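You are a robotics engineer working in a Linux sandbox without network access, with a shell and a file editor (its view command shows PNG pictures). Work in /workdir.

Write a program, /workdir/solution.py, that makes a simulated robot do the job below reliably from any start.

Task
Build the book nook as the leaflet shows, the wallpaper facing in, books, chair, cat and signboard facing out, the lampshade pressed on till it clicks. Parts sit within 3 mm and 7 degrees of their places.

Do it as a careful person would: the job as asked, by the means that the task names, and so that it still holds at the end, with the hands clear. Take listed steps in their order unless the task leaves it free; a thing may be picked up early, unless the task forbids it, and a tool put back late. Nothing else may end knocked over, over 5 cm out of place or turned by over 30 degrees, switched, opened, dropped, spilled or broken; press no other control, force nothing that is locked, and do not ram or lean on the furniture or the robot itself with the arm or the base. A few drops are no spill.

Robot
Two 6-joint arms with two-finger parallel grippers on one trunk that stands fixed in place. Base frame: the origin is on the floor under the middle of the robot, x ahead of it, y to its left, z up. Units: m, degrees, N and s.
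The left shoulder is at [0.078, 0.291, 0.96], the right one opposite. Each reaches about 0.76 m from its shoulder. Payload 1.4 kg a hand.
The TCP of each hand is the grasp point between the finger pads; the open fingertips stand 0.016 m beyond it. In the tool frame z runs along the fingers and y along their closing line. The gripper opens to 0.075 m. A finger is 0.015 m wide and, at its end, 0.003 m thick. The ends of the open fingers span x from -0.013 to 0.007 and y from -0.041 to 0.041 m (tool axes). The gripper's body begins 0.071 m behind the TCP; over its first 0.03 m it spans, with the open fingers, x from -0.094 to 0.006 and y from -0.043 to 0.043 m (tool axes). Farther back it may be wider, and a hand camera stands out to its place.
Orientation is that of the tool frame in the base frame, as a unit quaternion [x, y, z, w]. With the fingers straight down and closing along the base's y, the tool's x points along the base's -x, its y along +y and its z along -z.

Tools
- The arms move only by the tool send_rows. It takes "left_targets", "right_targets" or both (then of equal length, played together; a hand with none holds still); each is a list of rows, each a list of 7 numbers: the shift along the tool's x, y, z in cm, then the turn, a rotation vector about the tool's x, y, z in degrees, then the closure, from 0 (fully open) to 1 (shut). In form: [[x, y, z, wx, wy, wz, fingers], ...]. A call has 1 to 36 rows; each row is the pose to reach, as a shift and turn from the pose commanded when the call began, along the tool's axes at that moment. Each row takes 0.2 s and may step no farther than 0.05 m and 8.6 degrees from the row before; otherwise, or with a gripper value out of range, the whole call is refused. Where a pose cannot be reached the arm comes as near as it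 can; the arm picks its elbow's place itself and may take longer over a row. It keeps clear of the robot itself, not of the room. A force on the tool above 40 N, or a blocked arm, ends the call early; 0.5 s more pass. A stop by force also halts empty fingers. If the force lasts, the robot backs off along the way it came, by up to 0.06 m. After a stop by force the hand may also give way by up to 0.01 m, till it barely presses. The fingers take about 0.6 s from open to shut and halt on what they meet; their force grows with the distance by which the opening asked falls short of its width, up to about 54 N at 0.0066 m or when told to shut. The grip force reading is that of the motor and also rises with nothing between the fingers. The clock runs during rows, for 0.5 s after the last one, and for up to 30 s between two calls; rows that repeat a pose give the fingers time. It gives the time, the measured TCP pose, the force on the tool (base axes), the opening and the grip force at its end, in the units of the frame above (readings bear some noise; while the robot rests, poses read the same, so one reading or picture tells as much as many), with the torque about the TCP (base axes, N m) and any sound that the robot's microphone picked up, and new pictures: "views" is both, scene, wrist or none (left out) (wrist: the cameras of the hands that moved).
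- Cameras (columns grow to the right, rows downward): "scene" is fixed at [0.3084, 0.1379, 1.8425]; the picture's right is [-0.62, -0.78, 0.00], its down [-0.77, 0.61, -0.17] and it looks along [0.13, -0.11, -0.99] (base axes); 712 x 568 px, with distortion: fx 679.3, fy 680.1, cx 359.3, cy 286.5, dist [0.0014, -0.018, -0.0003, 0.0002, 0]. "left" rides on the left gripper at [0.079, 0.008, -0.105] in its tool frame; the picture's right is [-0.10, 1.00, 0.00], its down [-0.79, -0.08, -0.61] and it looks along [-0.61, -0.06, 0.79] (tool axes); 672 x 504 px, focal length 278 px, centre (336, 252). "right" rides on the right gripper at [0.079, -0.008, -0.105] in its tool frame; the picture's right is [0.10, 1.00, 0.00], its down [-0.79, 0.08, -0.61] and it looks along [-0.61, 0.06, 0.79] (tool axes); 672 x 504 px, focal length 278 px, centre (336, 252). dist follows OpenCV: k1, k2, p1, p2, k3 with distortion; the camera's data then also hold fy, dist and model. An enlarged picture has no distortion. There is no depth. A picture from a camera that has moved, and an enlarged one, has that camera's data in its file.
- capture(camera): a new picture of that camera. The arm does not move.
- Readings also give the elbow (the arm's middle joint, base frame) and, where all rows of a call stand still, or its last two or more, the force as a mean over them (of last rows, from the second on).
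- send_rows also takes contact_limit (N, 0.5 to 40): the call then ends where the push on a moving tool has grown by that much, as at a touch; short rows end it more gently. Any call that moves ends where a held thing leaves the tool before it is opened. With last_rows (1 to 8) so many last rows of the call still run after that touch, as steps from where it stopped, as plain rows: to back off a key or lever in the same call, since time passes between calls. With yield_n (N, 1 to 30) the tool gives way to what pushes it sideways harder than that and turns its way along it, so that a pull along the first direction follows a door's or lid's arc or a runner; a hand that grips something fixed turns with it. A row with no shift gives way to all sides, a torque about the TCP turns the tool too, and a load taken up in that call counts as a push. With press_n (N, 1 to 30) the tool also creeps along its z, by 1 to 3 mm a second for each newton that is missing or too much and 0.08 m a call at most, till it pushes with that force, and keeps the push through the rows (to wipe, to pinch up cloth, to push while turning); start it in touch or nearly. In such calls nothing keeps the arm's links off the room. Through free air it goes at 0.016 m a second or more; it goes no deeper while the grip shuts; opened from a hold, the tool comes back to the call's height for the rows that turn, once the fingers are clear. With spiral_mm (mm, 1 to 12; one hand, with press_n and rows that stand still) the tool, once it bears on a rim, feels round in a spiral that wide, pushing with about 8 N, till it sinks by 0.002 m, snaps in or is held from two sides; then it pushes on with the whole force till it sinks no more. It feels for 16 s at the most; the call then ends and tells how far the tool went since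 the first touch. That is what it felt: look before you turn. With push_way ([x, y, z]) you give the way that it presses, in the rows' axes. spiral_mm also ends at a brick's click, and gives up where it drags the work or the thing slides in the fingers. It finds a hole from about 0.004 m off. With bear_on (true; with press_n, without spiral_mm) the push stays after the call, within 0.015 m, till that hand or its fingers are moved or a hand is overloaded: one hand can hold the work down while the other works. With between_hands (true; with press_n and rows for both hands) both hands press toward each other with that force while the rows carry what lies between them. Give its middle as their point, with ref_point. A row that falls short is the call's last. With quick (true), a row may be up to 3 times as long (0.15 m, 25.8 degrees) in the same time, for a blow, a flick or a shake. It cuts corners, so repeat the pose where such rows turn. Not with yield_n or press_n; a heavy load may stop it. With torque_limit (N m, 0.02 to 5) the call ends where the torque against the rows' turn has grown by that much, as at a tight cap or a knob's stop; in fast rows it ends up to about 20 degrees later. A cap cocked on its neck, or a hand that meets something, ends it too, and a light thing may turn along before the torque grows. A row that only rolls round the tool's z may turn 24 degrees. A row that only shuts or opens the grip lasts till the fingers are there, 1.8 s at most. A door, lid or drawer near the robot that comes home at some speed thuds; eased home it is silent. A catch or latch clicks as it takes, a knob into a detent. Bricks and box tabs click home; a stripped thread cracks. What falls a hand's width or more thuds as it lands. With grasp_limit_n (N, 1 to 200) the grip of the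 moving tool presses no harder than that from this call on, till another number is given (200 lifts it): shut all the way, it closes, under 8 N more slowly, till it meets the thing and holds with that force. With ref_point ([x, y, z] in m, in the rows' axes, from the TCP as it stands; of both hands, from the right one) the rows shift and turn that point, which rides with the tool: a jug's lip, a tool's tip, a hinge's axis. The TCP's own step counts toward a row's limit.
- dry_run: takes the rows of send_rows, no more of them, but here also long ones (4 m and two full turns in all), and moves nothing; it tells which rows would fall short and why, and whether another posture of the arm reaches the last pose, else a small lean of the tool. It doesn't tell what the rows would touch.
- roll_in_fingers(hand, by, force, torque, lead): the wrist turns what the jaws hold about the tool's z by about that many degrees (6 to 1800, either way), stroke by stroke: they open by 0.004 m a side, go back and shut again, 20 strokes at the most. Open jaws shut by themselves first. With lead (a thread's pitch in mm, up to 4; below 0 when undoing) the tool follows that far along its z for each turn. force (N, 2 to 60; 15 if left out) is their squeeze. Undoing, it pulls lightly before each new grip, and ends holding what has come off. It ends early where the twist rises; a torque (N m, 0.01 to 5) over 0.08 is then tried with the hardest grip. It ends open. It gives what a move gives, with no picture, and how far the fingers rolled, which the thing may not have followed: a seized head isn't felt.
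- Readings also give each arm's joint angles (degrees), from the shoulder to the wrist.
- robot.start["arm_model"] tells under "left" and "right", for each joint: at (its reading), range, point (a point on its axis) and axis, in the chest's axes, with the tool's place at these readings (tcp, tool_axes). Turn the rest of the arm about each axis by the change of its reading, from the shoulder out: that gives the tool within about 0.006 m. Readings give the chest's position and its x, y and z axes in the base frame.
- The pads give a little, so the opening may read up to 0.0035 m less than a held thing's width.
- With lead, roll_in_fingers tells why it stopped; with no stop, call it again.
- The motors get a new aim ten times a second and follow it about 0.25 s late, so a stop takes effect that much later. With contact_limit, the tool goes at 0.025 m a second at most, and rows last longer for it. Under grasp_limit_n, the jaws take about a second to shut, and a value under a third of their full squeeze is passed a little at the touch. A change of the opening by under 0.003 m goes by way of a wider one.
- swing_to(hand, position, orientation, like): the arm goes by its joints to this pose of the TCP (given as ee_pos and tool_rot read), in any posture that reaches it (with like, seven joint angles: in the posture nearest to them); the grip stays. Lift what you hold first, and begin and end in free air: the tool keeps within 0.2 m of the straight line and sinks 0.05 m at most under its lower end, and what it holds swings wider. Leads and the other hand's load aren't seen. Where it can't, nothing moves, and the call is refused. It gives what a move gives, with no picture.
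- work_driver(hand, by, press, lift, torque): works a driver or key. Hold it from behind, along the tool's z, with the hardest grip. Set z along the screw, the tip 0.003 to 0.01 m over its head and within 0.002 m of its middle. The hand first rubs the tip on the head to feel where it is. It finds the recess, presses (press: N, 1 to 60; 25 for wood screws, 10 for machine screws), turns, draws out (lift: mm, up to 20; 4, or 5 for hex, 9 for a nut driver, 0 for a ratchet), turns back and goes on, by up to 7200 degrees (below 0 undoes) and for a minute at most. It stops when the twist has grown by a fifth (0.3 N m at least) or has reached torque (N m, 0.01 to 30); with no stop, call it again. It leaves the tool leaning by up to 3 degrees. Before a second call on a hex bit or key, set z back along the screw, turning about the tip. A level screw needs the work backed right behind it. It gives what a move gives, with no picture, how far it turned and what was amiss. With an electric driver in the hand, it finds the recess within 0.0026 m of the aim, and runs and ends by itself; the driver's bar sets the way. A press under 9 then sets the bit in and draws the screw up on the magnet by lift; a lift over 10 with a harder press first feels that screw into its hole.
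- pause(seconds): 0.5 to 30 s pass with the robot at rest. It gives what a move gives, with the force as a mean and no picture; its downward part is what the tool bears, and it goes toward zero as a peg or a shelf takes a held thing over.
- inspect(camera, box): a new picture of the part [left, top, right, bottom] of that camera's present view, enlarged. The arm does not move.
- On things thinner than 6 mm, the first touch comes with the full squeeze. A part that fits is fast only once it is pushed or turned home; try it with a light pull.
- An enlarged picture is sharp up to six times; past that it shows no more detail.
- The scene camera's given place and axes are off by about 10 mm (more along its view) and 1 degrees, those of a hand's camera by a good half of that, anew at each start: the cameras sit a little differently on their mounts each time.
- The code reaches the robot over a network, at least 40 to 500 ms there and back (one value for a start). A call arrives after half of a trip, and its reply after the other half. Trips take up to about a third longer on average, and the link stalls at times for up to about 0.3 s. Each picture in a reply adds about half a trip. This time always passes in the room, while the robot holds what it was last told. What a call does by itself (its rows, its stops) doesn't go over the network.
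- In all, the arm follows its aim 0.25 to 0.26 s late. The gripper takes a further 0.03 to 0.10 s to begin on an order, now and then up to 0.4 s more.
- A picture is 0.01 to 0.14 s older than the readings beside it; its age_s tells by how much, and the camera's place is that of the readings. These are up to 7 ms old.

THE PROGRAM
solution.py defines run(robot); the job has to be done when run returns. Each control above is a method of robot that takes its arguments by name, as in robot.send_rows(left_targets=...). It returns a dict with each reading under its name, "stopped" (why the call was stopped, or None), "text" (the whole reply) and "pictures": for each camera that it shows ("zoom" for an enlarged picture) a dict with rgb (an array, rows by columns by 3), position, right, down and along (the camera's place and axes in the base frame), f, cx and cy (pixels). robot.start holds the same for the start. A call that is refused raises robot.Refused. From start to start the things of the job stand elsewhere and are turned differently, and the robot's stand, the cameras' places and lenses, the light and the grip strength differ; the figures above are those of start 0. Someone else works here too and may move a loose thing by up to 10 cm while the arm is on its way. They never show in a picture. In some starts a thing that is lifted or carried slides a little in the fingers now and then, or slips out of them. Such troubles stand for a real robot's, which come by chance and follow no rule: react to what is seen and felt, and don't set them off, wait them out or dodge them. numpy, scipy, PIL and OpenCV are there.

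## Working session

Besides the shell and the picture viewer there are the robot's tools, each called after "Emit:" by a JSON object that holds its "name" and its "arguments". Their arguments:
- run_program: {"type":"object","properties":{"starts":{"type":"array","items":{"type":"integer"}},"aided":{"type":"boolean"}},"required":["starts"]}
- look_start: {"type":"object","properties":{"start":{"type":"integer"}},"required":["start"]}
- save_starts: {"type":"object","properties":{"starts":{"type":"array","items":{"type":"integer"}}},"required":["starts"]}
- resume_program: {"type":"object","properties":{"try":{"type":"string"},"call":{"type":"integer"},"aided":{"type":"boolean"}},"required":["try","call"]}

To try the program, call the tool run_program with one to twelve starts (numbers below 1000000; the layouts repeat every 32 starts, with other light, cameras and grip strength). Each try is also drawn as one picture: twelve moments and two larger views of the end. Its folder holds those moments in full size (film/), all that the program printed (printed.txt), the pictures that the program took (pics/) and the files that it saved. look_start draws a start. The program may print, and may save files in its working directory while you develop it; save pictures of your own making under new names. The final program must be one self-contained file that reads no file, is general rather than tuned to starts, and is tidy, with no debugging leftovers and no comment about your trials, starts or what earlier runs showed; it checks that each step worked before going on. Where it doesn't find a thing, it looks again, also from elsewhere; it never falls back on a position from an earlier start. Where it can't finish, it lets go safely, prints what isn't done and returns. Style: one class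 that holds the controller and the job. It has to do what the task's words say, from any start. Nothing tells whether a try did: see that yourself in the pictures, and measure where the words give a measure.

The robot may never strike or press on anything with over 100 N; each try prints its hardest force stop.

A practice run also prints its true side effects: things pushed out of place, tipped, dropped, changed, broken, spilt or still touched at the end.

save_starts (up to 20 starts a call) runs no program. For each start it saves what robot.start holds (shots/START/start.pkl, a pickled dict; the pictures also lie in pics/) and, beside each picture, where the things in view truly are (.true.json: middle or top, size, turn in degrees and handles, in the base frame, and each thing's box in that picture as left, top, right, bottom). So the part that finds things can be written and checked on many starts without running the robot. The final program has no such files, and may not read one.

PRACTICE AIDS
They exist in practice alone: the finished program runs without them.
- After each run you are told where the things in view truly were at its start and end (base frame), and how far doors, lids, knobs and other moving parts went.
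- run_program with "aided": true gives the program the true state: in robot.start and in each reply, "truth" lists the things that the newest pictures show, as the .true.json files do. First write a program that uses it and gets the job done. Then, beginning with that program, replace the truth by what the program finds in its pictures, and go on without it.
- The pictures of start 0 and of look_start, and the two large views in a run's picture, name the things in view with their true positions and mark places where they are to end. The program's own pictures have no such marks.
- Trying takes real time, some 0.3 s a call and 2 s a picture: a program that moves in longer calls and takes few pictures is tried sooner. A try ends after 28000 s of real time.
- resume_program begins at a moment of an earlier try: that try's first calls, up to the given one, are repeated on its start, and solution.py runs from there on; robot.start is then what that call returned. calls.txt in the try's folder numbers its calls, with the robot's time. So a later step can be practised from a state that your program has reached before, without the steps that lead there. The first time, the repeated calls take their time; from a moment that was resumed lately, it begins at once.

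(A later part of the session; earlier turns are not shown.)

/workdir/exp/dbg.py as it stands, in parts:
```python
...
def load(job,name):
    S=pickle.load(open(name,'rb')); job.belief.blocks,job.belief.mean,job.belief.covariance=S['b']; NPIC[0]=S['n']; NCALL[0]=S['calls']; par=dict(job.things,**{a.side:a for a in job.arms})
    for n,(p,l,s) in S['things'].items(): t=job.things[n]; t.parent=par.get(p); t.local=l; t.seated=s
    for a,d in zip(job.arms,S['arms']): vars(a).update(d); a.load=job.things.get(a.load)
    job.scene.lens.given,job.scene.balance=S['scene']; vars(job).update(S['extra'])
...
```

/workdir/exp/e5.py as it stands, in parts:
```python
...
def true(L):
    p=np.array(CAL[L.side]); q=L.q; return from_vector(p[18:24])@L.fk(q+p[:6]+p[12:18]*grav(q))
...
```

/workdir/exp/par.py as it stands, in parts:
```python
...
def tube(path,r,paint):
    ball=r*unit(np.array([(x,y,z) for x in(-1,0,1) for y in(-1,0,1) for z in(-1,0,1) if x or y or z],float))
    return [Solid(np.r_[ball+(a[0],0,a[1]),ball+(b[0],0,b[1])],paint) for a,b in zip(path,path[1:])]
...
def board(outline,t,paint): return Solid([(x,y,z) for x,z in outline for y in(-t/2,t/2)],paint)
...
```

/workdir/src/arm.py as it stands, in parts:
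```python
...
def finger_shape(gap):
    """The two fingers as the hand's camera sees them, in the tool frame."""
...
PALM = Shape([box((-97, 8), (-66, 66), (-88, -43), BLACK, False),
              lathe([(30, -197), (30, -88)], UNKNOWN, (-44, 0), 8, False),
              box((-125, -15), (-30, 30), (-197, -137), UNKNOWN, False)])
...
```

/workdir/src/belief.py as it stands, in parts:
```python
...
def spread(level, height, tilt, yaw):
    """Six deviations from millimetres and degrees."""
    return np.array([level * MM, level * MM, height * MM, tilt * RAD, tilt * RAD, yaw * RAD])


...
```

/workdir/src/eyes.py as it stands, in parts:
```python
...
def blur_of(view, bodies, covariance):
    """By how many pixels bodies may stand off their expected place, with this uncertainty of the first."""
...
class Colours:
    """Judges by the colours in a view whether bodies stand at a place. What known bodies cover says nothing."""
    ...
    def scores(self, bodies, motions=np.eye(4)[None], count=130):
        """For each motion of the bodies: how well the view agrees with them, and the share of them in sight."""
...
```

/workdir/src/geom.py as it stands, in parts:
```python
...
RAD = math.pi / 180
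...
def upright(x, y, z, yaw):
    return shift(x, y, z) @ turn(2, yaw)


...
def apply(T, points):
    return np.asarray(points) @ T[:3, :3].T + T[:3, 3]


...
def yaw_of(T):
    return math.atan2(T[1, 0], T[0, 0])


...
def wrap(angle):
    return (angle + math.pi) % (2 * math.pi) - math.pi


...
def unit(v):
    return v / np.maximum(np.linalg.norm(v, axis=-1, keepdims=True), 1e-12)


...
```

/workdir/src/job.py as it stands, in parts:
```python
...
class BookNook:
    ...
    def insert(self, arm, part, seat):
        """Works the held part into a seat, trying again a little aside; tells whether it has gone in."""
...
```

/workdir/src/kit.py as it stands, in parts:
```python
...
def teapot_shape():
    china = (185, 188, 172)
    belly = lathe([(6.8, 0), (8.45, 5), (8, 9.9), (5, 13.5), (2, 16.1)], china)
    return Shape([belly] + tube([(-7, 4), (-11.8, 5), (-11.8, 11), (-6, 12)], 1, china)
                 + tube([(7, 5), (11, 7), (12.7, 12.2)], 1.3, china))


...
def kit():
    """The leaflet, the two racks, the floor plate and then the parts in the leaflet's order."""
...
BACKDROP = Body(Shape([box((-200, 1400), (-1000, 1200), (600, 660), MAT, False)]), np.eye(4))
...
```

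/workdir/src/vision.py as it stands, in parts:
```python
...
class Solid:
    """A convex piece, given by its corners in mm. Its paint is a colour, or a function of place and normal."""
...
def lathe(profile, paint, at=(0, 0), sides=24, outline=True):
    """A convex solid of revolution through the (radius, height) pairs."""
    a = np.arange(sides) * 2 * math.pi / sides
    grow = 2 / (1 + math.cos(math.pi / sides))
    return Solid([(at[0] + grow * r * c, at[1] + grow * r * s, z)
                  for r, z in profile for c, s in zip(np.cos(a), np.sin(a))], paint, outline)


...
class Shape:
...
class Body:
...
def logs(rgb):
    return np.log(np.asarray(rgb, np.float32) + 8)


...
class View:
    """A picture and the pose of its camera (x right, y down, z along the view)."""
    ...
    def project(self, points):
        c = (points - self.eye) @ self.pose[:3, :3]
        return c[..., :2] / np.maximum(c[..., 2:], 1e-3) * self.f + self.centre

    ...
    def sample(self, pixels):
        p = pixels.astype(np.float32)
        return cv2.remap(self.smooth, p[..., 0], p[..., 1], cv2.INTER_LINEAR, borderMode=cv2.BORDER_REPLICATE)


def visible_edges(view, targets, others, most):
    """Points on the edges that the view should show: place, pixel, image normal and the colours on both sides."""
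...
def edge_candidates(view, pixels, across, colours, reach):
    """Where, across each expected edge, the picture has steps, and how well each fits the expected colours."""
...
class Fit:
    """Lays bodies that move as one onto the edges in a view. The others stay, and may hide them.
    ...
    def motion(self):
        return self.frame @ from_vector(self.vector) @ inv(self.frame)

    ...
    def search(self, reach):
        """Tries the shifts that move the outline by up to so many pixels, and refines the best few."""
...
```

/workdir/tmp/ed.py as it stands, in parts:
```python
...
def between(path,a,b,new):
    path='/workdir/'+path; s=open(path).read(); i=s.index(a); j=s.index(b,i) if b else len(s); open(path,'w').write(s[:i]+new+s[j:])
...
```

```bash
cd /workdir; ls runs/031_start74 | grep -v '^p[0-9]\|^s[0-9]'; ls runs/031_start74/pics | head -5; for r in 65 66 69 74; do grep -h "recognise teapot" runs/031_start$r/log.txt | head -3; grep -h -B1 "recognise teapot" runs/031_start$r/log.txt | grep fit | head -3;  done; cat tmp/crop.py; cat tmp/new.py; cat tmp/bench.py | head -60
```

```text
calls.txt
end.pkl
film
film.png
fits.pkl
last.pkl
log.txt
pics
printed.txt
sends.pkl
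solution.py
000_left.json
000_left.png
000_right.json
000_right.png
000_scene.json
    recognise teapot 1.36 [ 498.3 -347.4  740.  -161.2]
    recognise teapot 0.862 [ 486.2 -346.3  740.  -160.8]
      fit p15 s teapot 0.45 n122 d [-1.2 -0.1 -0.2  0.   0.  23.7] sd [ 2.7  2.5  0.8  0.1  0.1 11.7] 0.0s
      fit p39 r teapot 0.20 n328 d [ 1.5  0.9  0.9 -0.1  0.2 15.5] sd [ 3.3  3.2  1.2  0.2  0.3 11.7] 0.1s
    recognise teapot 1.47 [ 563.6 -108.8  740.   131.7]
    recognise teapot 1.1 [ 562.3 -114.7  740.   124.2]
      fit p14 s teapot 0.42 n124 d [-0.4 -1.1  0.   0.   0.  -0.4] sd [ 2.5  2.7  0.7  0.1  0.1 11.7] 0.0s
      fit p38 r teapot 0.46 n326 d [ 4.7 -5.2 -6.3  0.8  0.1 24.7] sd [ 3.2  4.   1.5  0.2  0.2 11.7] 0.1s
    recognise teapot 1.45 [ 576.5 -263.6  740.  -164.6]
    recognise teapot 1.1 [ 588.7 -271.6  740.  -164.4]
      fit p15 s teapot 0.81 n107 d [ 1.2 -0.7  0.3  0.   0.  25.8] sd [ 2.7  2.6  0.7  0.1  0.1 11.7] 0.0s
      fit p39 r teapot 0.48 n251 d [-1.2  1.8 -0.9  0.2 -0.2 29. ] sd [ 3.5  2.9  1.7  0.2  0.3 11.7] 0.1s
    recognise teapot 1.22 [ 445.7 -187.7  740.  -177.2]
    recognise teapot 0.971 [ 433.4 -192.2  740.    -1.7]
      fit p16 s teapot 0.62 n191 d [ 2.3  1.2 -0.1 -0.   0.  -3.6] sd [ 3.1  3.2  0.6  0.1  0.1 11.7] 0.0s
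      fit p40 l teapot 0.35 n222 d [-6.2  4.  -1.5  0.1 -0.2 13.6] sd [ 5.1  2.9  1.8  0.2  0.2 11.7] 0.1s
# crops around a thing in overlay pictures: python3 tmp/crop.py RUN START NAME HALF P...
exec(open('/workdir/tmp/new.py').read())
run,st,half=sys.argv[1],sys.argv[2],int(sys.argv[5]); cx,cy=int(sys.argv[3]),int(sys.argv[4]); ims=[]
for n in sys.argv[6:]:
    im=cv2.imread(f'/workdir/runs/{run}_start{st}/p{int(n):03d}.jpg')[cy-half:cy+half,cx-half:cx+half]
    im=cv2.resize((255*(im/255)**.6).astype(np.uint8),(380,380),interpolation=cv2.INTER_CUBIC); cv2.putText(im,n,(4,16),0,.55,(0,255,255),2); ims.append(im)
while len(ims)%4: ims.append(0*ims[0])
cv2.imwrite('/workdir/tmp/a.png',np.vstack([np.hstack(ims[i:i+4]) for i in range(0,len(ims),4)]))
import sys,pickle,time,glob,json,os
for f in ['geom','vision','kit','belief','arm','room','eyes','job']: exec(compile(open(f'/workdir/src/{f}.py').read(),f'/workdir/src/{f}.py','exec'))
sys.path.insert(0,'/workdir/tmp'); from mont import mont
np.set_printoptions(precision=2,suppress=True,linewidth=170)
class Fake:
    def __init__(s,n): s.start=pickle.load(open(f'/workdir/shots/{n}/start.pkl','rb'))
class Scene:
    """offline robot with scene zooms from tiles"""
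    def __init__(s,n,run='012'):
        s.D=D=pickle.load(open(f'/workdir/runs/{run}_start{n}/D.pkl','rb')); s.start=D['start']; s.truth=D['start']['truth']; s.calls=0
        W=D['whole']; h,w=W['rgb'].shape[:2]; s.big=np.zeros((4*h,4*w,3),np.uint8); base=View(W)
        for b,p,_ in D['tiles']:
            v=View(p); xs,ys=np.meshgrid(np.arange(4*b[0],4*b[2]),np.arange(4*b[1],4*b[3]))
            px=v.project(base.eye+base.rays(np.stack([(xs+.5)/4-.5,(ys+.5)/4-.5],-1))).astype(np.float32)
            s.big[ys,xs]=cv2.remap(p['rgb'],px[...,0],px[...,1],cv2.INTER_LINEAR,borderMode=cv2.BORDER_REPLICATE)
    def inspect(s,camera,box):
        s.calls+=1; W=dict(s.D['whole']); h,w=W['rgb'].shape[:2]; k=w/(box[2]-box[0])
        if k>1.01:
            M=np.array([[4/k,0,4*box[0]+2/k-.5],[0,4/k,4*box[1]+2/k-.5]]); src=s.big if k>3 else cv2.GaussianBlur(s.big,(0,0),1.6/k)
            W.update(rgb=cv2.warpAffine(src,M,(w,h),flags=cv2.INTER_CUBIC|cv2.WARP_INVERSE_MAP,borderMode=cv2.BORDER_REPLICATE),f=W['f']*k,cx=(W['cx']-box[0])*k,cy=(W['cy']-box[1])*k)
        return {'pictures':{'zoom':W}}
exec(open('/workdir/tmp/new.py').read()); from sd import rd
K={k.name:k for k in kit()}
def pic(d,n):
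    f=sorted(glob.glob(f'{d}/pics/*_zoom.json'))[n-1]; p=json.load(open(f)); p['rgb']=cv2.imread(f[:-4]+'png')[:,:,::-1]; return p
def detail(fit):
    view=fit.view; bodies=[Body(b.shape,fit.motion@b.pose) for b in fit.bodies]
    points,pixels,across,colours=visible_edges(view,bodies,fit.others,500)
    if len(points)<25: return None
    off,w=edge_candidates(view,pixels,across,colours,4); m=(w*np.exp(-.5*off**2)).max(1)
    return m,colours
out=[]; rng=np.random.default_rng(0)
for d in sys.argv[1:]:
    for f in rd(d+'/fits.pkl'):
        if f['name'] in('floor','wall rack','small rack','leaflet'): continue
        v=View(pic(d,f['n']),f['cam'],f['balance']); others=[Body(K[n].shape,T) for n,T in f['others']]+[BACKDROP]
        if f['hand']: others+=[Body(finger_shape(f['hand'][1]),f['hand'][0]),Body(PALM,f['hand'][0])]
        sh=K[f['name']].shape; right=detail(Fit(v,[Body(sh,f['pose'])],np.eye(6),others))
        a=rng.uniform(0,6.3); T=shift(*rng.uniform(8,14)*MM*np.array([math.cos(a),math.sin(a)]))@f['pose']
        w=Fit(v,[Body(sh,T)],np.diag(spread(2,.5,1,2)**2),others).search(25); px=np.abs(v.project(apply(w.motion@T,sh.corners))-v.project(apply(f['pose'],sh.corners))).mean()
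        out.append(dict(name=f['name'],held=f['held'],eye=f['eye'],right=right,wrong=detail(w) if px>6 else None,d=d,n=f['n']))
pickle.dump(out,open(f'/workdir/tmp/bench_{sys.argv[1][-11:]}.pkl','wb'))
```

```bash
cd /workdir; cat > tmp/raw.py <<'E'
# montage of raw (and overlay) pictures: python3 tmp/raw.py RUN/START/P ...
import sys,cv2,glob,numpy as np
ims=[]
for a in sys.argv[1:]:
    r,s,n=a.split('/'); d=f'/workdir/runs/{r}_start{s}'
    f=sorted(glob.glob(f'{d}/pics/*_zoom.png'))[int(n)-1]; im=cv2.imread(f); im=(255*(im/255)**.75).astype(np.uint8)
    im=cv2.resize(im,(448,336),interpolation=cv2.INTER_AREA); cv2.putText(im,a,(4,16),0,.5,(0,255,255),2); ims.append(im)
c=4 if len(ims)>6 or len(ims)==4 else 3
while len(ims)%c: ims.append(0*ims[0])
cv2.imwrite('/workdir/tmp/a.png',np.vstack([np.hstack(ims[i:i+c]) for i in range(0,len(ims),c)]))
E
python3 tmp/raw.py 031/65/15 031/66/14 031/69/15 031/74/16 031/65/39 031/66/38 031/69/39 031/74/40
```

```text
(no output)
```

View /workdir/tmp/a.png

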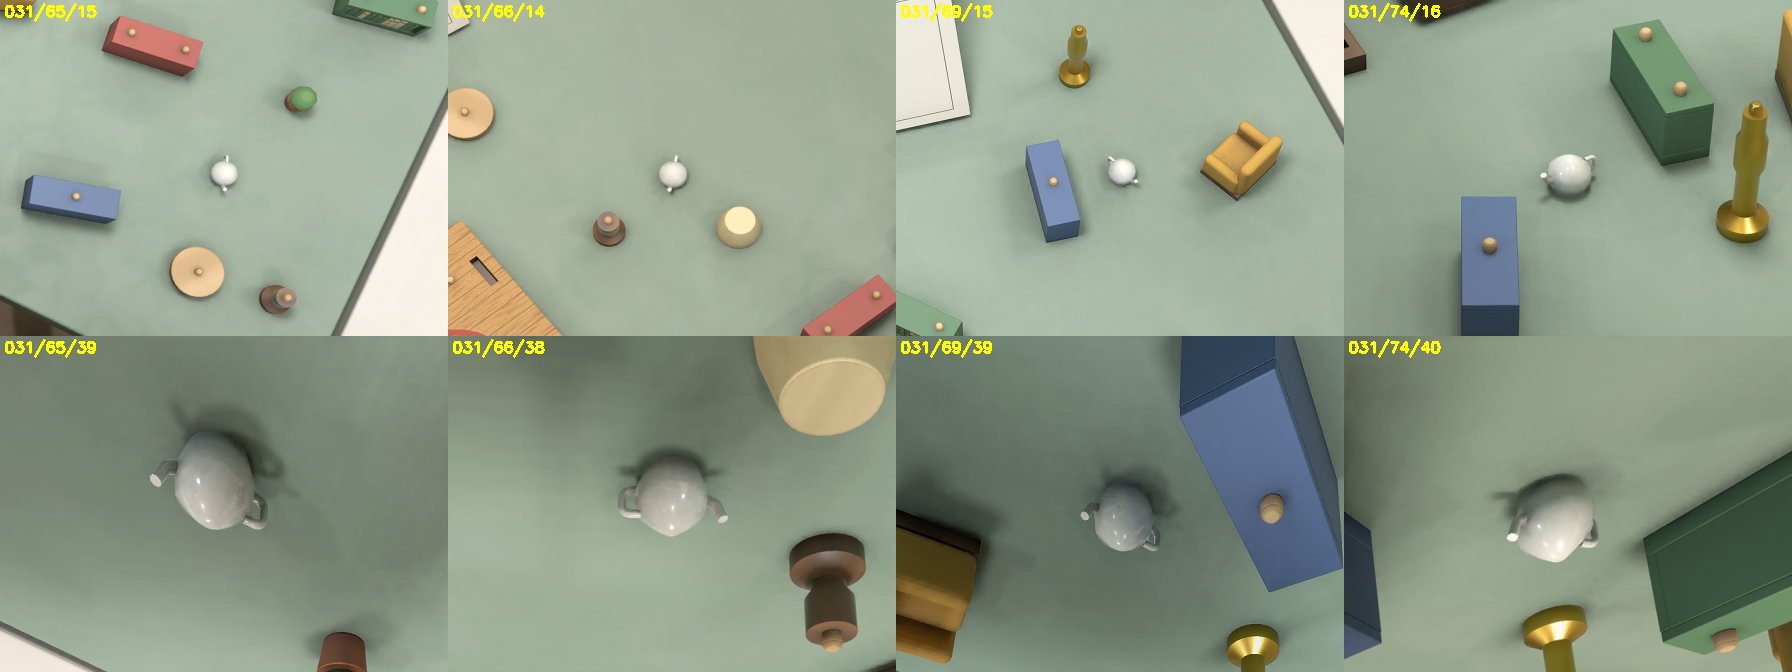

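```bash
cd /workdir; ls runs | tr '\n' ' '; echo; ls shots | tr '\n' ' '; echo; grep -c "examine teapot" runs/*/log.txt | grep -v ':0'; python3 - <<'E'
import json,glob
f=glob.glob('/workdir/shots/33/pics/*scene.true.json')+glob.glob('/workdir/shots/33/*scene*true.json')
print(f); d=json.load(open(f[0])); 
t=[x for x in (d if isinstance(d,list) else d.get('things',d.values())) if 'tea' in str(x)]
print(t)
E
cat tmp/sd.py | head -30
```

```text
002_start1 003_start1 004_start0 005_start0 005_start10 005_start5 006_start10 006_start5 007_start10 008_start10 009_start10 010_start5 011_start5 012_start32 012_start33 012_start34 012_start35 012_start36 012_start37 012_start38 012_start39 012_start40 012_start41 012_start42 012_start43 013_start36 013_start37 014_start32 014_start36 015_start36 016_start32 016_start33 016_start38 016_start43 017_start32 017_start33 017_start38 017_start43 018_start32 018_start33 018_start36 018_start38 018_start41 018_start43 019_start38 020_start38 021_start38 022_start38 022_start43 024_start33 025_start33 025_start36 025_start38 025_start43 026_start33 026_start35 026_start38 026_start43 027_start32 027_start34 027_start36 027_start37 027_start39 027_start42 028_start42 029_start42 030_start42 031_start65 031_start66 031_start69 031_start74 
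0 1 10 11 2 3 32 33 34 35 36 37 38 39 4 40 41 42 43 5 6 7 8 9 
runs/013_start37/log.txt:1
runs/017_start32/log.txt:2
runs/017_start33/log.txt:3
runs/017_start38/log.txt:2
runs/017_start43/log.txt:1
runs/018_start32/log.txt:1
runs/018_start33/log.txt:1
runs/018_start36/log.txt:1
runs/018_start38/log.txt:2
runs/018_start41/log.txt:1
runs/018_start43/log.txt:1
runs/027_start32/log.txt:1
runs/027_start34/log.txt:1
runs/027_start36/log.txt:1
runs/027_start37/log.txt:1
runs/027_start39/log.txt:1
runs/027_start42/log.txt:1
runs/031_start65/log.txt:1
runs/031_start66/log.txt:1
runs/031_start69/log.txt:1
runs/031_start74/log.txt:1
['/workdir/shots/33/pics/000_scene.true.json']
[{'name': 'model teapot', 'centre': [0.49, -0.347, 0.748], 'size': [0.017, 0.017, 0.016], 'yaw': -160.0, 'tilt': 0, 'foot_top_z': [0.74, 0.756], 'box': [510, 446, 523, 464]}]
import pickle,glob,numpy as np,cv2
np.set_printoptions(precision=2,suppress=True,linewidth=170)
def rd(p):
    f=open(p,'rb'); out=[]
    while True:
        try: out.append(pickle.load(f))
        except Exception: return out
if __name__=='__main__':
  rows=[]
  for st in (33,38,43):
    S=rd(f'/workdir/runs/018_start{st}/sends.pkl')
    for side in('left','right'):
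        L=[s for s in S if s['side']==side and s['by'] in('go','follow','let_go','take','lift','line_up','mount','move')and len(s['aims'])>2]
        ims=[]
        for j in range(6):
            im=np.full((170,270,3),255,np.uint8); cv2.line(im,(0,85),(270,85),(200,200,200)); cv2.line(im,(135,0),(135,170),(200,200,200))
            for y in(-1,-.5,.5,1): cv2.line(im,(0,int(85-y*60)),(270,int(85-y*60)),(235,235,235))
            for s in L:
                d=np.degrees(s['q'][j]-s['q0'][j]); r=np.degrees(s['aims'][-1][j]-s['q'][j])
                c=(0,0,255) if s['by']=='follow' else (255,0,0)
                cv2.circle(im,(int(135+np.clip(np.sign(d)*np.sqrt(abs(d))*55,-133,133)),int(85-r*60)),1,c,-1)
            cv2.putText(im,f'{st}{side[0]} J{j+1}',(2,12),0,.4,(0,0,0)); ims.append(im)
        rows.append(np.hstack(ims))
  cv2.imwrite('/workdir/tmp/a.png',np.vstack(rows))
```

```bash
cd /workdir; cat > tmp/tea.py <<'E'
exec(open('/workdir/tmp/new.py').read()); from sd import rd
import re
def pic(d,n):
    f=sorted(glob.glob(f'{d}/pics/*_zoom.json'))[n-1]; p=json.load(open(f)); p['rgb']=cv2.imread(f[:-4]+'png')[:,:,::-1]; return p
def truth(st,name):
    d=json.load(open(f'/workdir/shots/{st%32+32}/pics/000_scene.true.json'))
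    d=d if isinstance(d,list) else d.get('things',d.values())
    return next((x for x in d if name in x['name']),None)
if __name__=='__main__':
  out=[]
  for d in sorted(glob.glob('/workdir/runs/0[123]*_start*')):
    if not os.path.exists(d+'/fits.pkl'): continue
    st=int(d.split('start')[1]); tr=truth(st,'teapot')
    if not tr: continue
    try:
      for f in rd(d+'/fits.pkl'):
        if f['name']=='teapot' and 'balance' in f:
            T=f['pose']; ontable=abs(T[2,3]-.74)<.004 and not f['held'] and math.dist(T[:2,3],tr['centre'][:2])<.03
            out.append(dict(d=d,n=f['n'],cam=f['cam'],balance=f['balance'],pose=T,eye=f['eye'],held=f['held'],yaw=tr['yaw'] if ontable else None,hand=f['hand'],others=f['others'],support=f['support']))
    except Exception as e: print(d,e)
  pickle.dump(out,open('/workdir/tmp/tea.pkl','wb'))
  for o in out:
    if o['yaw'] is not None: print(o['d'][-11:],o['n'],o['eye'][0],round(o['support'],2),round(wrap(yaw_of(o['pose'])-o['yaw']*RAD)/RAD),end=' | ')
  print(len(out),sum(o['held'] for o in out))
E
python3 tmp/tea.py
```

```text
013_start36 16 s 0.65 -2 | 013_start36 52 s 0.66 -1 | 013_start36 88 s 0.68 -2 | 013_start37 19 s 0.78 4 | 013_start37 43 r 0.52 3 | 014_start32 14 s 0.75 -1 | 014_start32 45 s 0.78 -1 | 014_start32 76 s 0.76 -1 | 014_start36 14 s 0.64 -5 | 016_start32 14 s 0.79 -1 | 016_start33 15 s 0.62 0 | 016_start38 14 s 0.8 -2 | 016_start43 14 s 0.71 1 | 017_start32 14 s 0.78 -1 | 017_start32 38 r 0.57 6 | 017_start32 56 s 0.75 1 | 017_start32 57 r 0.51 7 | 017_start33 14 s 0.67 0 | 017_start33 42 s 0.62 1 | 017_start33 45 s 0.65 -1 | 017_start33 46 r 0.54 4 | 017_start38 14 s 0.79 0 | 017_start38 40 s 0.8 -4 | 017_start38 41 l 0.57 2 | 017_start43 14 s 0.72 1 | 017_start43 38 r 0.43 0 | 018_start32 14 s 0.78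 -1 | 018_start32 38 r 0.5 16 | 018_start32 54 l 0.47 14 | 018_start33 15 s 0.66 -1 | 018_start33 40 r 0.49 -3 | 018_start33 146 r 0.46 -2 | 018_start33 147 r 0.58 -2 | 018_start36 16 s 0.66 -3 | 018_start36 47 r 0.55 -2 | 018_start38 14 s 0.79 -3 | 018_start38 38 l 0.45 -12 | 018_start38 168 s 0.8 -2 | 018_start38 169 l 0.55 2 | 018_start38 170 r 0.4 -3 | 018_start41 14 s 0.78 0 | 018_start41 38 r 0.52 3 | 018_start43 14 s 0.73 1 | 018_start43 38 r 0.42 0 | 025_start33 16 s 0.64 0 | 025_start36 14 s 0.68 -3 | 025_start38 16 s 0.83 1 | 025_start43 15 s 0.73 1 | 026_start33 14 s 0.73 0 | 026_start35 14 s 0.86 -2 | 026_start38 16 s 0.86 0 | 026_start43 15 s 0.85 -180 | 027_start32 14 s 0.87 0 | 027_start32 38 r 0.62 6 | 027_start32 148 l 0.7 1 | 027_start32 149 l 0.48 0 | 027_start34 15 s 0.88 -1 | 027_start34 39 r 0.57 -6 | 027_start34 160 r 0.71 1 | 027_start34 161 r 0.66 1 | 027_start36 18 s 0.75 -1 | 027_start36 45 r 0.56 -2 | 027_start36 135 r 0.69 -1 | 027_start36 136 r 0.65 0 | 027_start37 14 s 0.82 4 | 027_start37 41 r 0.59 3 | 027_start39 14 s 0.74 -2 | 027_start39 38 r 0.41 -1 | 027_start39 157 r 0.72 -1 | 027_start39 158 r 0.51 -1 | 027_start42 14 s 0.61 1 | 027_start42 38 l 0.56 -3 | 027_start42 167 r 0.54 -3 | 028_start42 14 s 0.61 1 | 029_start42 14 s 0.6 2 | 030_start42 14 s 0.62 2 | 031_start65 15 s 0.73 -2 | 031_start65 39 r 0.52 4 | 031_start65 151 r 0.51 2 | 031_start66 14 s 0.85 1 | 031_start66 38 r 0.53 -6 | 031_start69 15 s 0.86 -3 | 031_start69 39 r 0.57 -2 | 031_start69 188 r 0.58 -2 | 031_start74 16 s 0.62 1 | 031_start74 40 l 0.49 168 | 031_start74 152 r 0.4 -178 | 160 58
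```

```bash
cd /workdir; cat > tmp/tea2.py <<'E'
__name__='x'; exec(open('/workdir/tmp/tea.py').read())
D=[o for o in pickle.load(open('/workdir/tmp/tea.pkl','rb')) if o['yaw'] is not None and o['eye']!='scene']
def crop(v,T,shape,size=300,half=.019,edges=True):
    c=v.project(apply(T,(0,0,.008))); r=half*v.f[0]/np.linalg.norm(T[:3,3]-v.eye); k=size/2/r
    M=np.array([[k,0,size/2-k*c[0]],[0,k,size/2-k*c[1]]]); im=cv2.warpAffine(v.rgb[:,:,::-1].copy(),M,(size,size),flags=cv2.INTER_CUBIC)
    im=np.uint8(np.clip(im*(150/np.median(im)),0,255))
    if edges:
      for u in visible_edges(v,[Body(shape,T)],[BACKDROP],900)[1]: 
        p=np.round(M@np.r_[u,1]).astype(int)
        if 0<=p.min() and p.max()<size: im[p[1],p[0]]=(0,0,255)
    return im
if len(sys.argv)>1:
  ims=[]; sh=teapot_shape()
  for o in D[::2][:20]:
    v=View(pic(o['d'],o['n']),o['cam'],o['balance']); T=upright(*o['pose'][:3,3],o['yaw']*RAD)
    f=Fit(v,[Body(sh,T)],np.diag(spread(1.5,1.5,.01,.5)**2),[BACKDROP]).search(20)
    im=crop(v,f.motion@T,sh); cv2.putText(im,f"{o['d'][-11:]} {o['n']} {f.support:.2f}",(2,12),0,.4,(0,255,255)); ims.append(im)
  while len(ims)%5: ims.append(0*ims[0])
  cv2.imwrite('/workdir/tmp/a.png',np.vstack([np.hstack(ims[i:i+5]) for i in range(0,len(ims),5)]))
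E
python3 tmp/tea2.py 1
```

```text
Traceback (most recent call last):
  File "/workdir/tmp/tea2.py", line 15, in <module>
    v=View(pic(o['d'],o['n']),o['cam'],o['balance']); T=upright(*o['pose'][:3,3],o['yaw']*RAD)
           ~~~^^^^^^^^^^^^^^^
  File "<string>", line 4, in pic
IndexError: list index out of range
```

View /workdir/tmp/a.png

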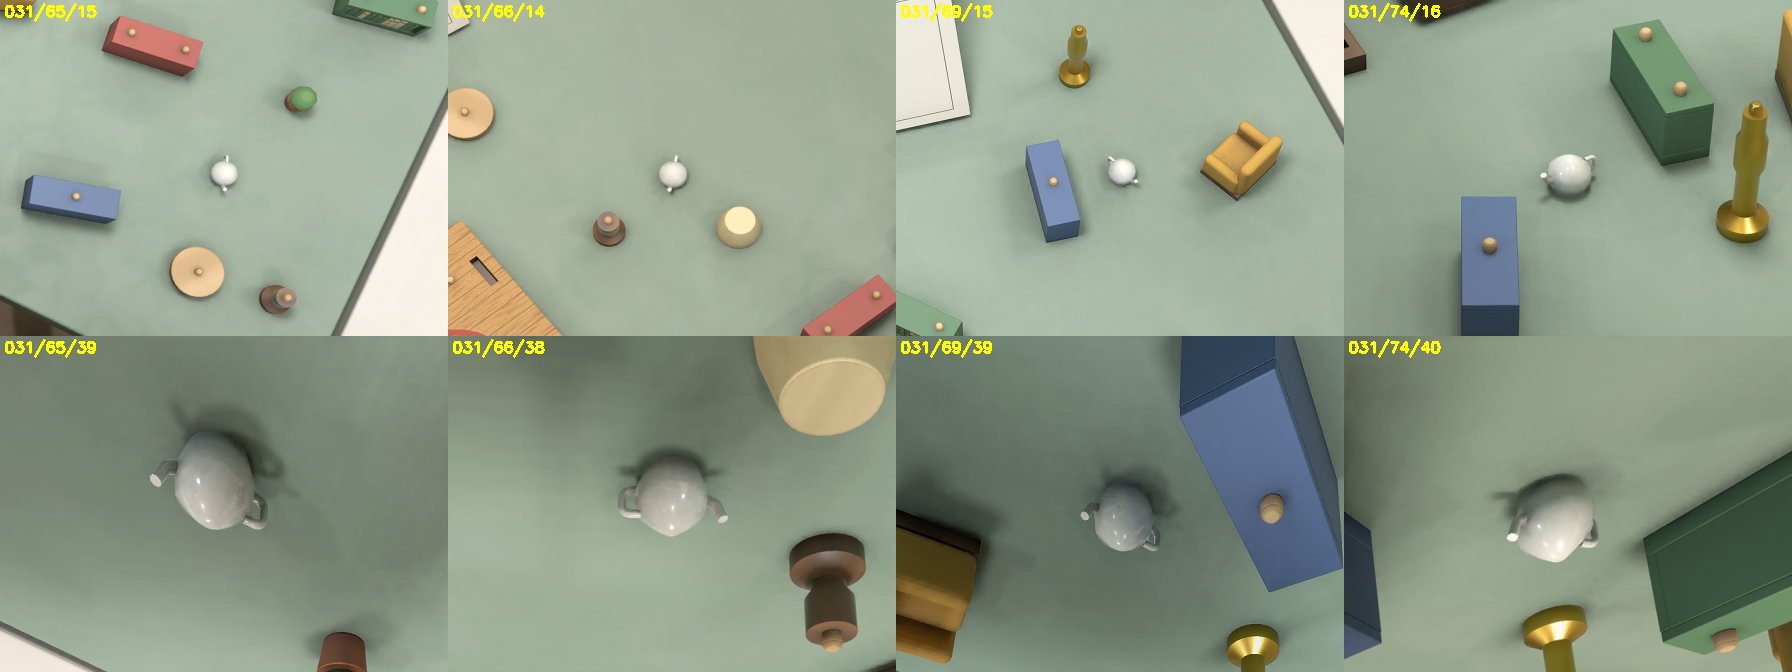

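```bash
cd /workdir; for d in runs/018_start33 runs/027_start32 runs/031_start65 runs/031_start74; do echo $d $(ls $d/pics/*_zoom.png | wc -l) $(ls $d/p*.jpg | tail -1) $(ls $d/pics/*_zoom.png | tail -1); done
sed -i "s|^D=\[o for o in pickle.load(open('/workdir/tmp/tea.pkl','rb')) if o\['yaw'\] is not None and o\['eye'\]!='scene'\]|ALL=[o for o in pickle.load(open('/workdir/tmp/tea.pkl','rb')) if o['n']<=len(glob.glob(o['d']+'/pics/*_zoom.json'))]; D=[o for o in ALL if o['yaw'] is not None and o['eye']!='scene']; print(len(ALL),len(D))|; s/D\[::2\]\[:20\]/D[-20:]/" tmp/tea2.py; python3 tmp/tea2.py 1
```

```text
runs/018_start33 0 runs/018_start33/p168.jpg
runs/027_start32 0 runs/027_start32/p304.jpg
runs/031_start65 244 runs/031_start65/p244.jpg runs/031_start65/pics/705_zoom.png
runs/031_start74 380 runs/031_start74/p379.jpg runs/031_start74/pics/870_zoom.png
31 7ls: cannot access 'runs/018_start33/pics/*_zoom.png': No such file or directory
ls: cannot access 'runs/018_start33/pics/*_zoom.png': No such file or directory
ls: cannot access 'runs/027_start32/pics/*_zoom.png': No such file or directory
ls: cannot access 'runs/027_start32/pics/*_zoom.png': No such file or directory
```

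View /workdir/tmp/a.png

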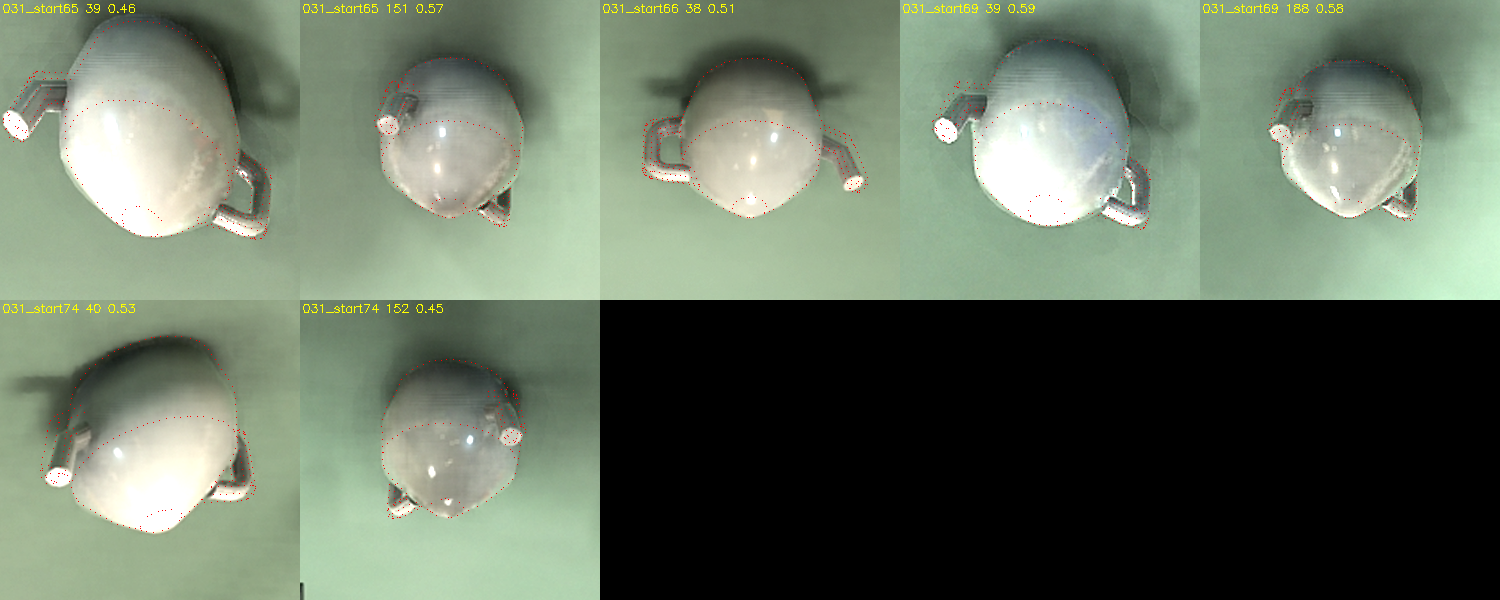

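```bash
cd /workdir; cat > tmp/tea3.py <<'E'
sys_argv=__import__('sys').argv; del sys_argv[1:]
exec(open('/workdir/tmp/tea2.py').read())
def rod(a,b,r,paint):
    a,b=np.array([a[0],0,a[1]],float),np.array([b[0],0,b[1]],float); w=unit(b-a); u=np.cross(w,(0,1,0)); t=np.arange(12)*math.pi/6
    ring=r*(np.outer(np.cos(t),u)+np.outer(np.sin(t),(0,1,0)))
    return Solid(np.r_[a+ring,b+ring],paint)
def shape(p):
    china=(185,188,172)
    prof=[(p[0],0),(p[1],5),(p[2],9.3),(p[3],10.8),(p[4],13.5),(p[5],p[6])]
    belly=lathe(prof,china)
    h=[(-7,p[7]),(-p[8],p[9]),(-p[8],p[10]),(-6,p[11])]; s=[(7,p[13]),(p[14],p[15]),(p[16],p[17])]
    return Shape([belly]+[rod(a,b,p[12],china) for a,b in zip(h,h[1:])]+[rod(a,b,p[18],china) for a,b in zip(s,s[1:])])
p=np.array([6.8,8.45,8.15,7.3,5,1.5,16.1, 4,11.8,5,11,12,1, 6,11,7.5,12.7,12.2,1.2])
V=[(View(pic(o['d'],o['n']),o['cam'],o['balance']),upright(*o['pose'][:3,3],o['yaw']*RAD)) for o in D]
def refit(sh):
    for i,(v,T) in enumerate(V):
        f=Fit(v,[Body(sh,T)],np.diag(spread(1.5,1.5,.3,1)**2),[BACKDROP]).search(12); V[i]=v,f.motion@T
def score(sh,sig):
    t=0
    for v,T in V:
        P,px,ac,col=visible_edges(v,[Body(sh,T)],[BACKDROP],900); off,w=edge_candidates(v,px,ac,col,6); t+=np.mean((np.sqrt(w)*np.exp(-.5*(off/sig)**2)).max(1))
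    return t/len(V)
for sig,st in ((2.5,.5),(2,.4),(1.5,.25),(1.2,.15),(1.2,.1)):
    refit(shape(p)); best=score(shape(p),sig)
    for rep in range(2):
      for i in range(len(p)):
        for d in (st,-st):
            q=p.copy(); q[i]+=d*(.4 if i in(12,18) else 1); s=score(shape(q),sig)
            if s>best+.0005: best,p=s,q; break
    print(round(best,3),p.round(2).tolist())
ims=[]; sh=shape(p); refit(sh)
for v,T in V:
    f=Fit(v,[Body(sh,T)],np.diag(spread(1.5,1.5,.01,.5)**2),[BACKDROP]).search(20)
    im=crop(v,f.motion@T,sh,375,.017); cv2.putText(im,f"{f.support:.2f}",(2,12),0,.4,(0,255,255)); ims.append(im)
while len(ims)%4: ims.append(0*ims[0])
cv2.imwrite('/workdir/tmp/a.png',np.vstack([np.hstack(ims[i:i+4]) for i in range(0,len(ims),4)]))
E
time python3 tmp/tea3.py
```

```text
31 7
0.532 [6.8, 8.45, 8.15, 7.3, 5.0, 1.5, 16.6, 4.0, 11.3, 5.0, 11.0, 11.5, 1.0, 6.0, 10.5, 7.5, 12.7, 12.2, 1.2]
0.535 [6.8, 8.45, 8.15, 7.3, 5.0, 0.7, 17.0, 4.4, 11.3, 5.0, 11.0, 11.5, 1.0, 6.4, 10.5, 7.5, 12.3, 12.2, 1.2]
0.522 [6.8, 8.45, 8.15, 7.3, 5.0, 0.7, 17.0, 4.4, 11.3, 5.0, 11.0, 11.5, 1.0, 6.4, 10.25, 7.5, 12.3, 12.2, 1.2]
0.507 [6.8, 8.45, 8.3, 7.45, 4.85, 0.55, 17.0, 4.4, 11.3, 5.0, 11.0, 11.65, 1.0, 6.4, 10.25, 7.5, 12.3, 12.2, 1.2]
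0.516 [6.8, 8.45, 8.3, 7.45, 4.85, 0.55, 17.0, 4.4, 11.2, 5.0, 11.0, 11.65, 1.0, 6.4, 10.25, 7.5, 12.3, 12.2, 1.2]
real	0m10.075s
user	0m10.219s
sys	0m0.060s
```

View /workdir/tmp/a.png

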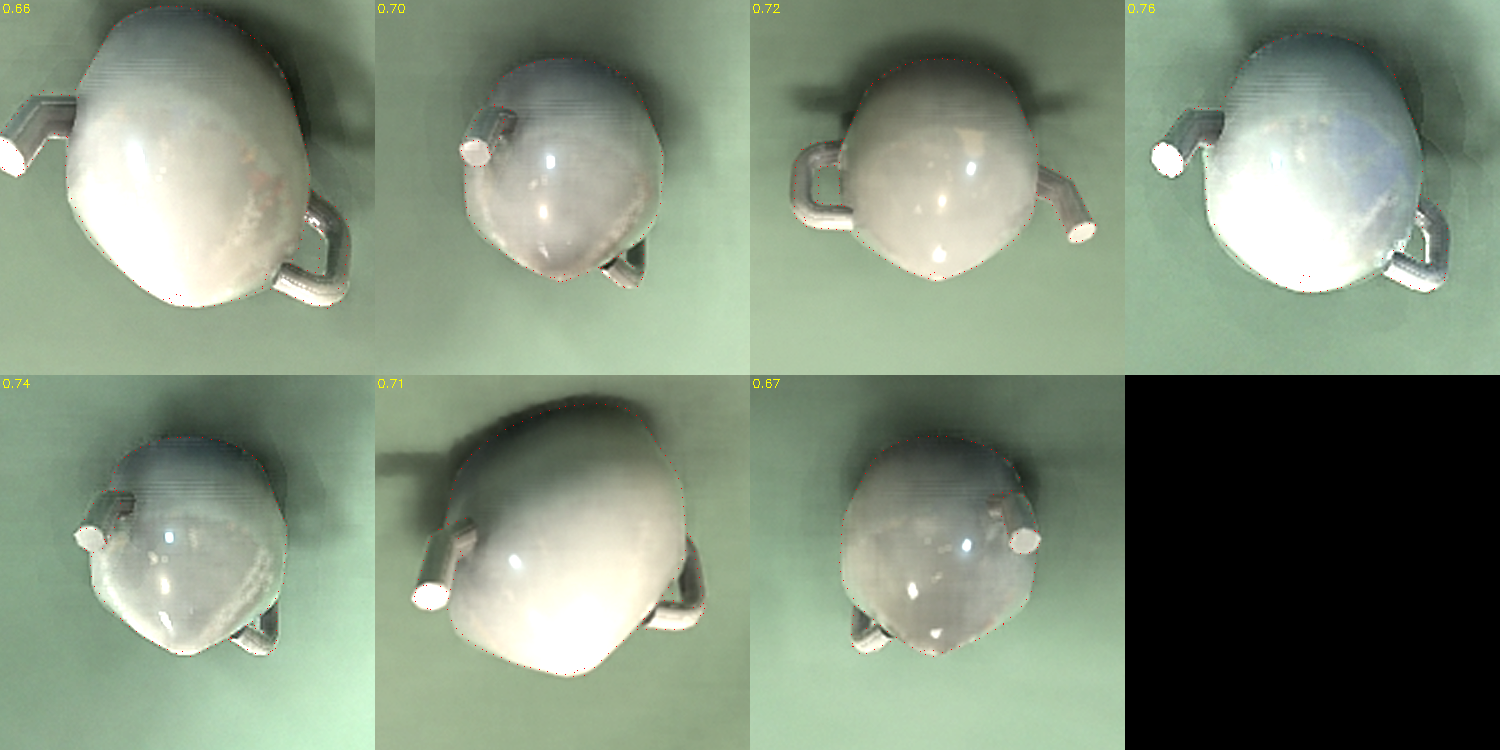

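```bash
cd /workdir; cp -r src src_031; cat > tmp/e.py <<'E'
exec(open('/workdir/tmp/ed.py').read())
between(K,'def tube(','def board(','''def tube(path, radius, paint):
    """A bent rod through these (x, z) points."""
    t, points = np.radians(range(0, 360, 30)), np.insert(np.array(path, float), 1, 0, axis=1)
    rings = [radius * (np.outer(np.cos(t), np.cross(unit(way), (0, 1, 0))) + np.outer(np.sin(t), (0, 1, 0)))
             for way in np.diff(points, axis=0)]
    return [Solid(np.r_[a + ring, b + ring], paint) for a, b, ring in zip(points, points[1:], rings)]


''')
between(K,'def teapot_shape','def wall_shape','''def teapot_shape():
    china = (185, 186, 175)
    belly = lathe([(6.8, 0), (8.45, 5), (8.3, 9.3), (7.45, 10.8), (4.85, 13.5), (0.3, 17)], china)
    return Shape([belly] + tube([(-7, 4.4), (-11.2, 5), (-11.2, 11), (-6, 11.65)], 1, china)
                 + tube([(7, 6.4), (10.25, 7.5), (12.3, 12.2)], 1.2, china))


''')
E
cat tmp/ed.py; python3 tmp/e.py; cat > tmp/tea4.py <<'E'
import sys; del sys.argv[1:]
exec(open('/workdir/tmp/tea2.py').read())
K={k.name:k for k in kit()}; sh=teapot_shape()
for o in [o for o in ALL if o['yaw'] is not None]:
    v=View(pic(o['d'],o['n']),o['cam'],o['balance']); others=[Body(K[n].shape,T) for n,T in o['others']]
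    if o['hand']: others+=[Body(finger_shape(o['hand'][1]),o['hand'][0]),Body(PALM,o['hand'][0])]
    res=[]; C=Colours(v,others)
    for k in range(12):
        T=upright(*o['pose'][:3,3],(o['yaw']+13+30*k)*RAD); cov=np.diag(spread(3,1.5,.2,11.7)**2); b=[Body(sh,T)]
        f=Fit(v,b,cov,others+[BACKDROP]).search(int(np.clip(3*blur_of(v,b,cov),6,90))); M=f.motion@T
        res.append((wrap(yaw_of(M)-o['yaw']*RAD)/RAD,f.support,C.scores([Body(sh,M)],count=250)[0][0],M))
    good=max([r for r in res if abs(r[0])<20],key=lambda r:r[1]+min(r[2],.6),default=(99,0,0)); bad=max([r for r in res if abs(r[0])>=20],key=lambda r:r[1]+min(r[2],.6))
    pts=apply(good[3],np.random.default_rng(0).normal(size=(50,3))*.002+(0,0,.009)); col=np.exp(np.median(logs(v.sample(v.project(pts)[None])[0])+v.balance,0))-8
    print(o['d'][-11:],o['n'],o['eye'],'good',np.array(good[:3]),'bad',np.array(bad[:3]),col.round())
E
python3 tmp/tea4.py
```

```text
def sub(path,a,b,cnt=1):
    path='/workdir/'+path; s=open(path).read(); assert s.count(a)>=1,(path,a); open(path,'w').write(s.replace(a,b) if cnt==0 else s.replace(a,b,cnt))
def between(path,a,b,new):
    path='/workdir/'+path; s=open(path).read(); i=s.index(a); j=s.index(b,i) if b else len(s); open(path,'w').write(s[:i]+new+s[j:])
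J,A,R,K,Y,V,B='src/job.py','src/arm.py','src/room.py','src/kit.py','src/eyes.py','src/vision.py','src/belief.py'
31 7
028_start42 14 scene good [-0.01  0.75  0.59] bad [-173.22    0.64    0.51] [225. 232. 209.]
029_start42 14 scene good [-0.64  0.76  0.57] bad [-173.69    0.63    0.53] [227. 233. 209.]
030_start42 14 scene good [-0.15  0.76  0.58] bad [-172.98    0.64    0.51] [224. 232. 209.]
031_start65 15 scene good [-0.23  0.89  0.66] bad [-173.81    0.83    0.62] [236. 243. 220.]
031_start65 39 right good [-0.03  0.61  0.39] bad [-72.19   0.49   0.33] [125. 130. 110.]
031_start65 151 right good [-0.34  0.64  0.4 ] bad [-45.81   0.53   0.4 ] [117. 123. 107.]
031_start66 14 scene good [1.26 0.89 0.68] bad [-178.35    0.81    0.66] [255. 265. 240.]
031_start66 38 right good [-1.15  0.71  0.49] bad [68.96  0.56  0.42] [159. 164. 143.]
031_start69 15 scene good [0.19 0.85 0.66] bad [-177.49    0.8     0.6 ] [244. 253. 228.]
031_start69 39 right good [0.59 0.77 0.53] bad [-58.02   0.56   0.48] [144. 149. 132.]
031_start69 188 right good [-0.04  0.73  0.42] bad [-39.04   0.6    0.39] [118. 120. 103.]
031_start74 16 scene good [-0.57  0.8   0.59] bad [66.54  0.61  0.54] [236. 241. 218.]
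031_start74 40 left good [-0.21  0.71  0.47] bad [175.36   0.54   0.42] [220. 232. 210.]
031_start74 152 right good [-0.98  0.66  0.39] bad [-173.3     0.54    0.39] [112. 117. 100.]
```

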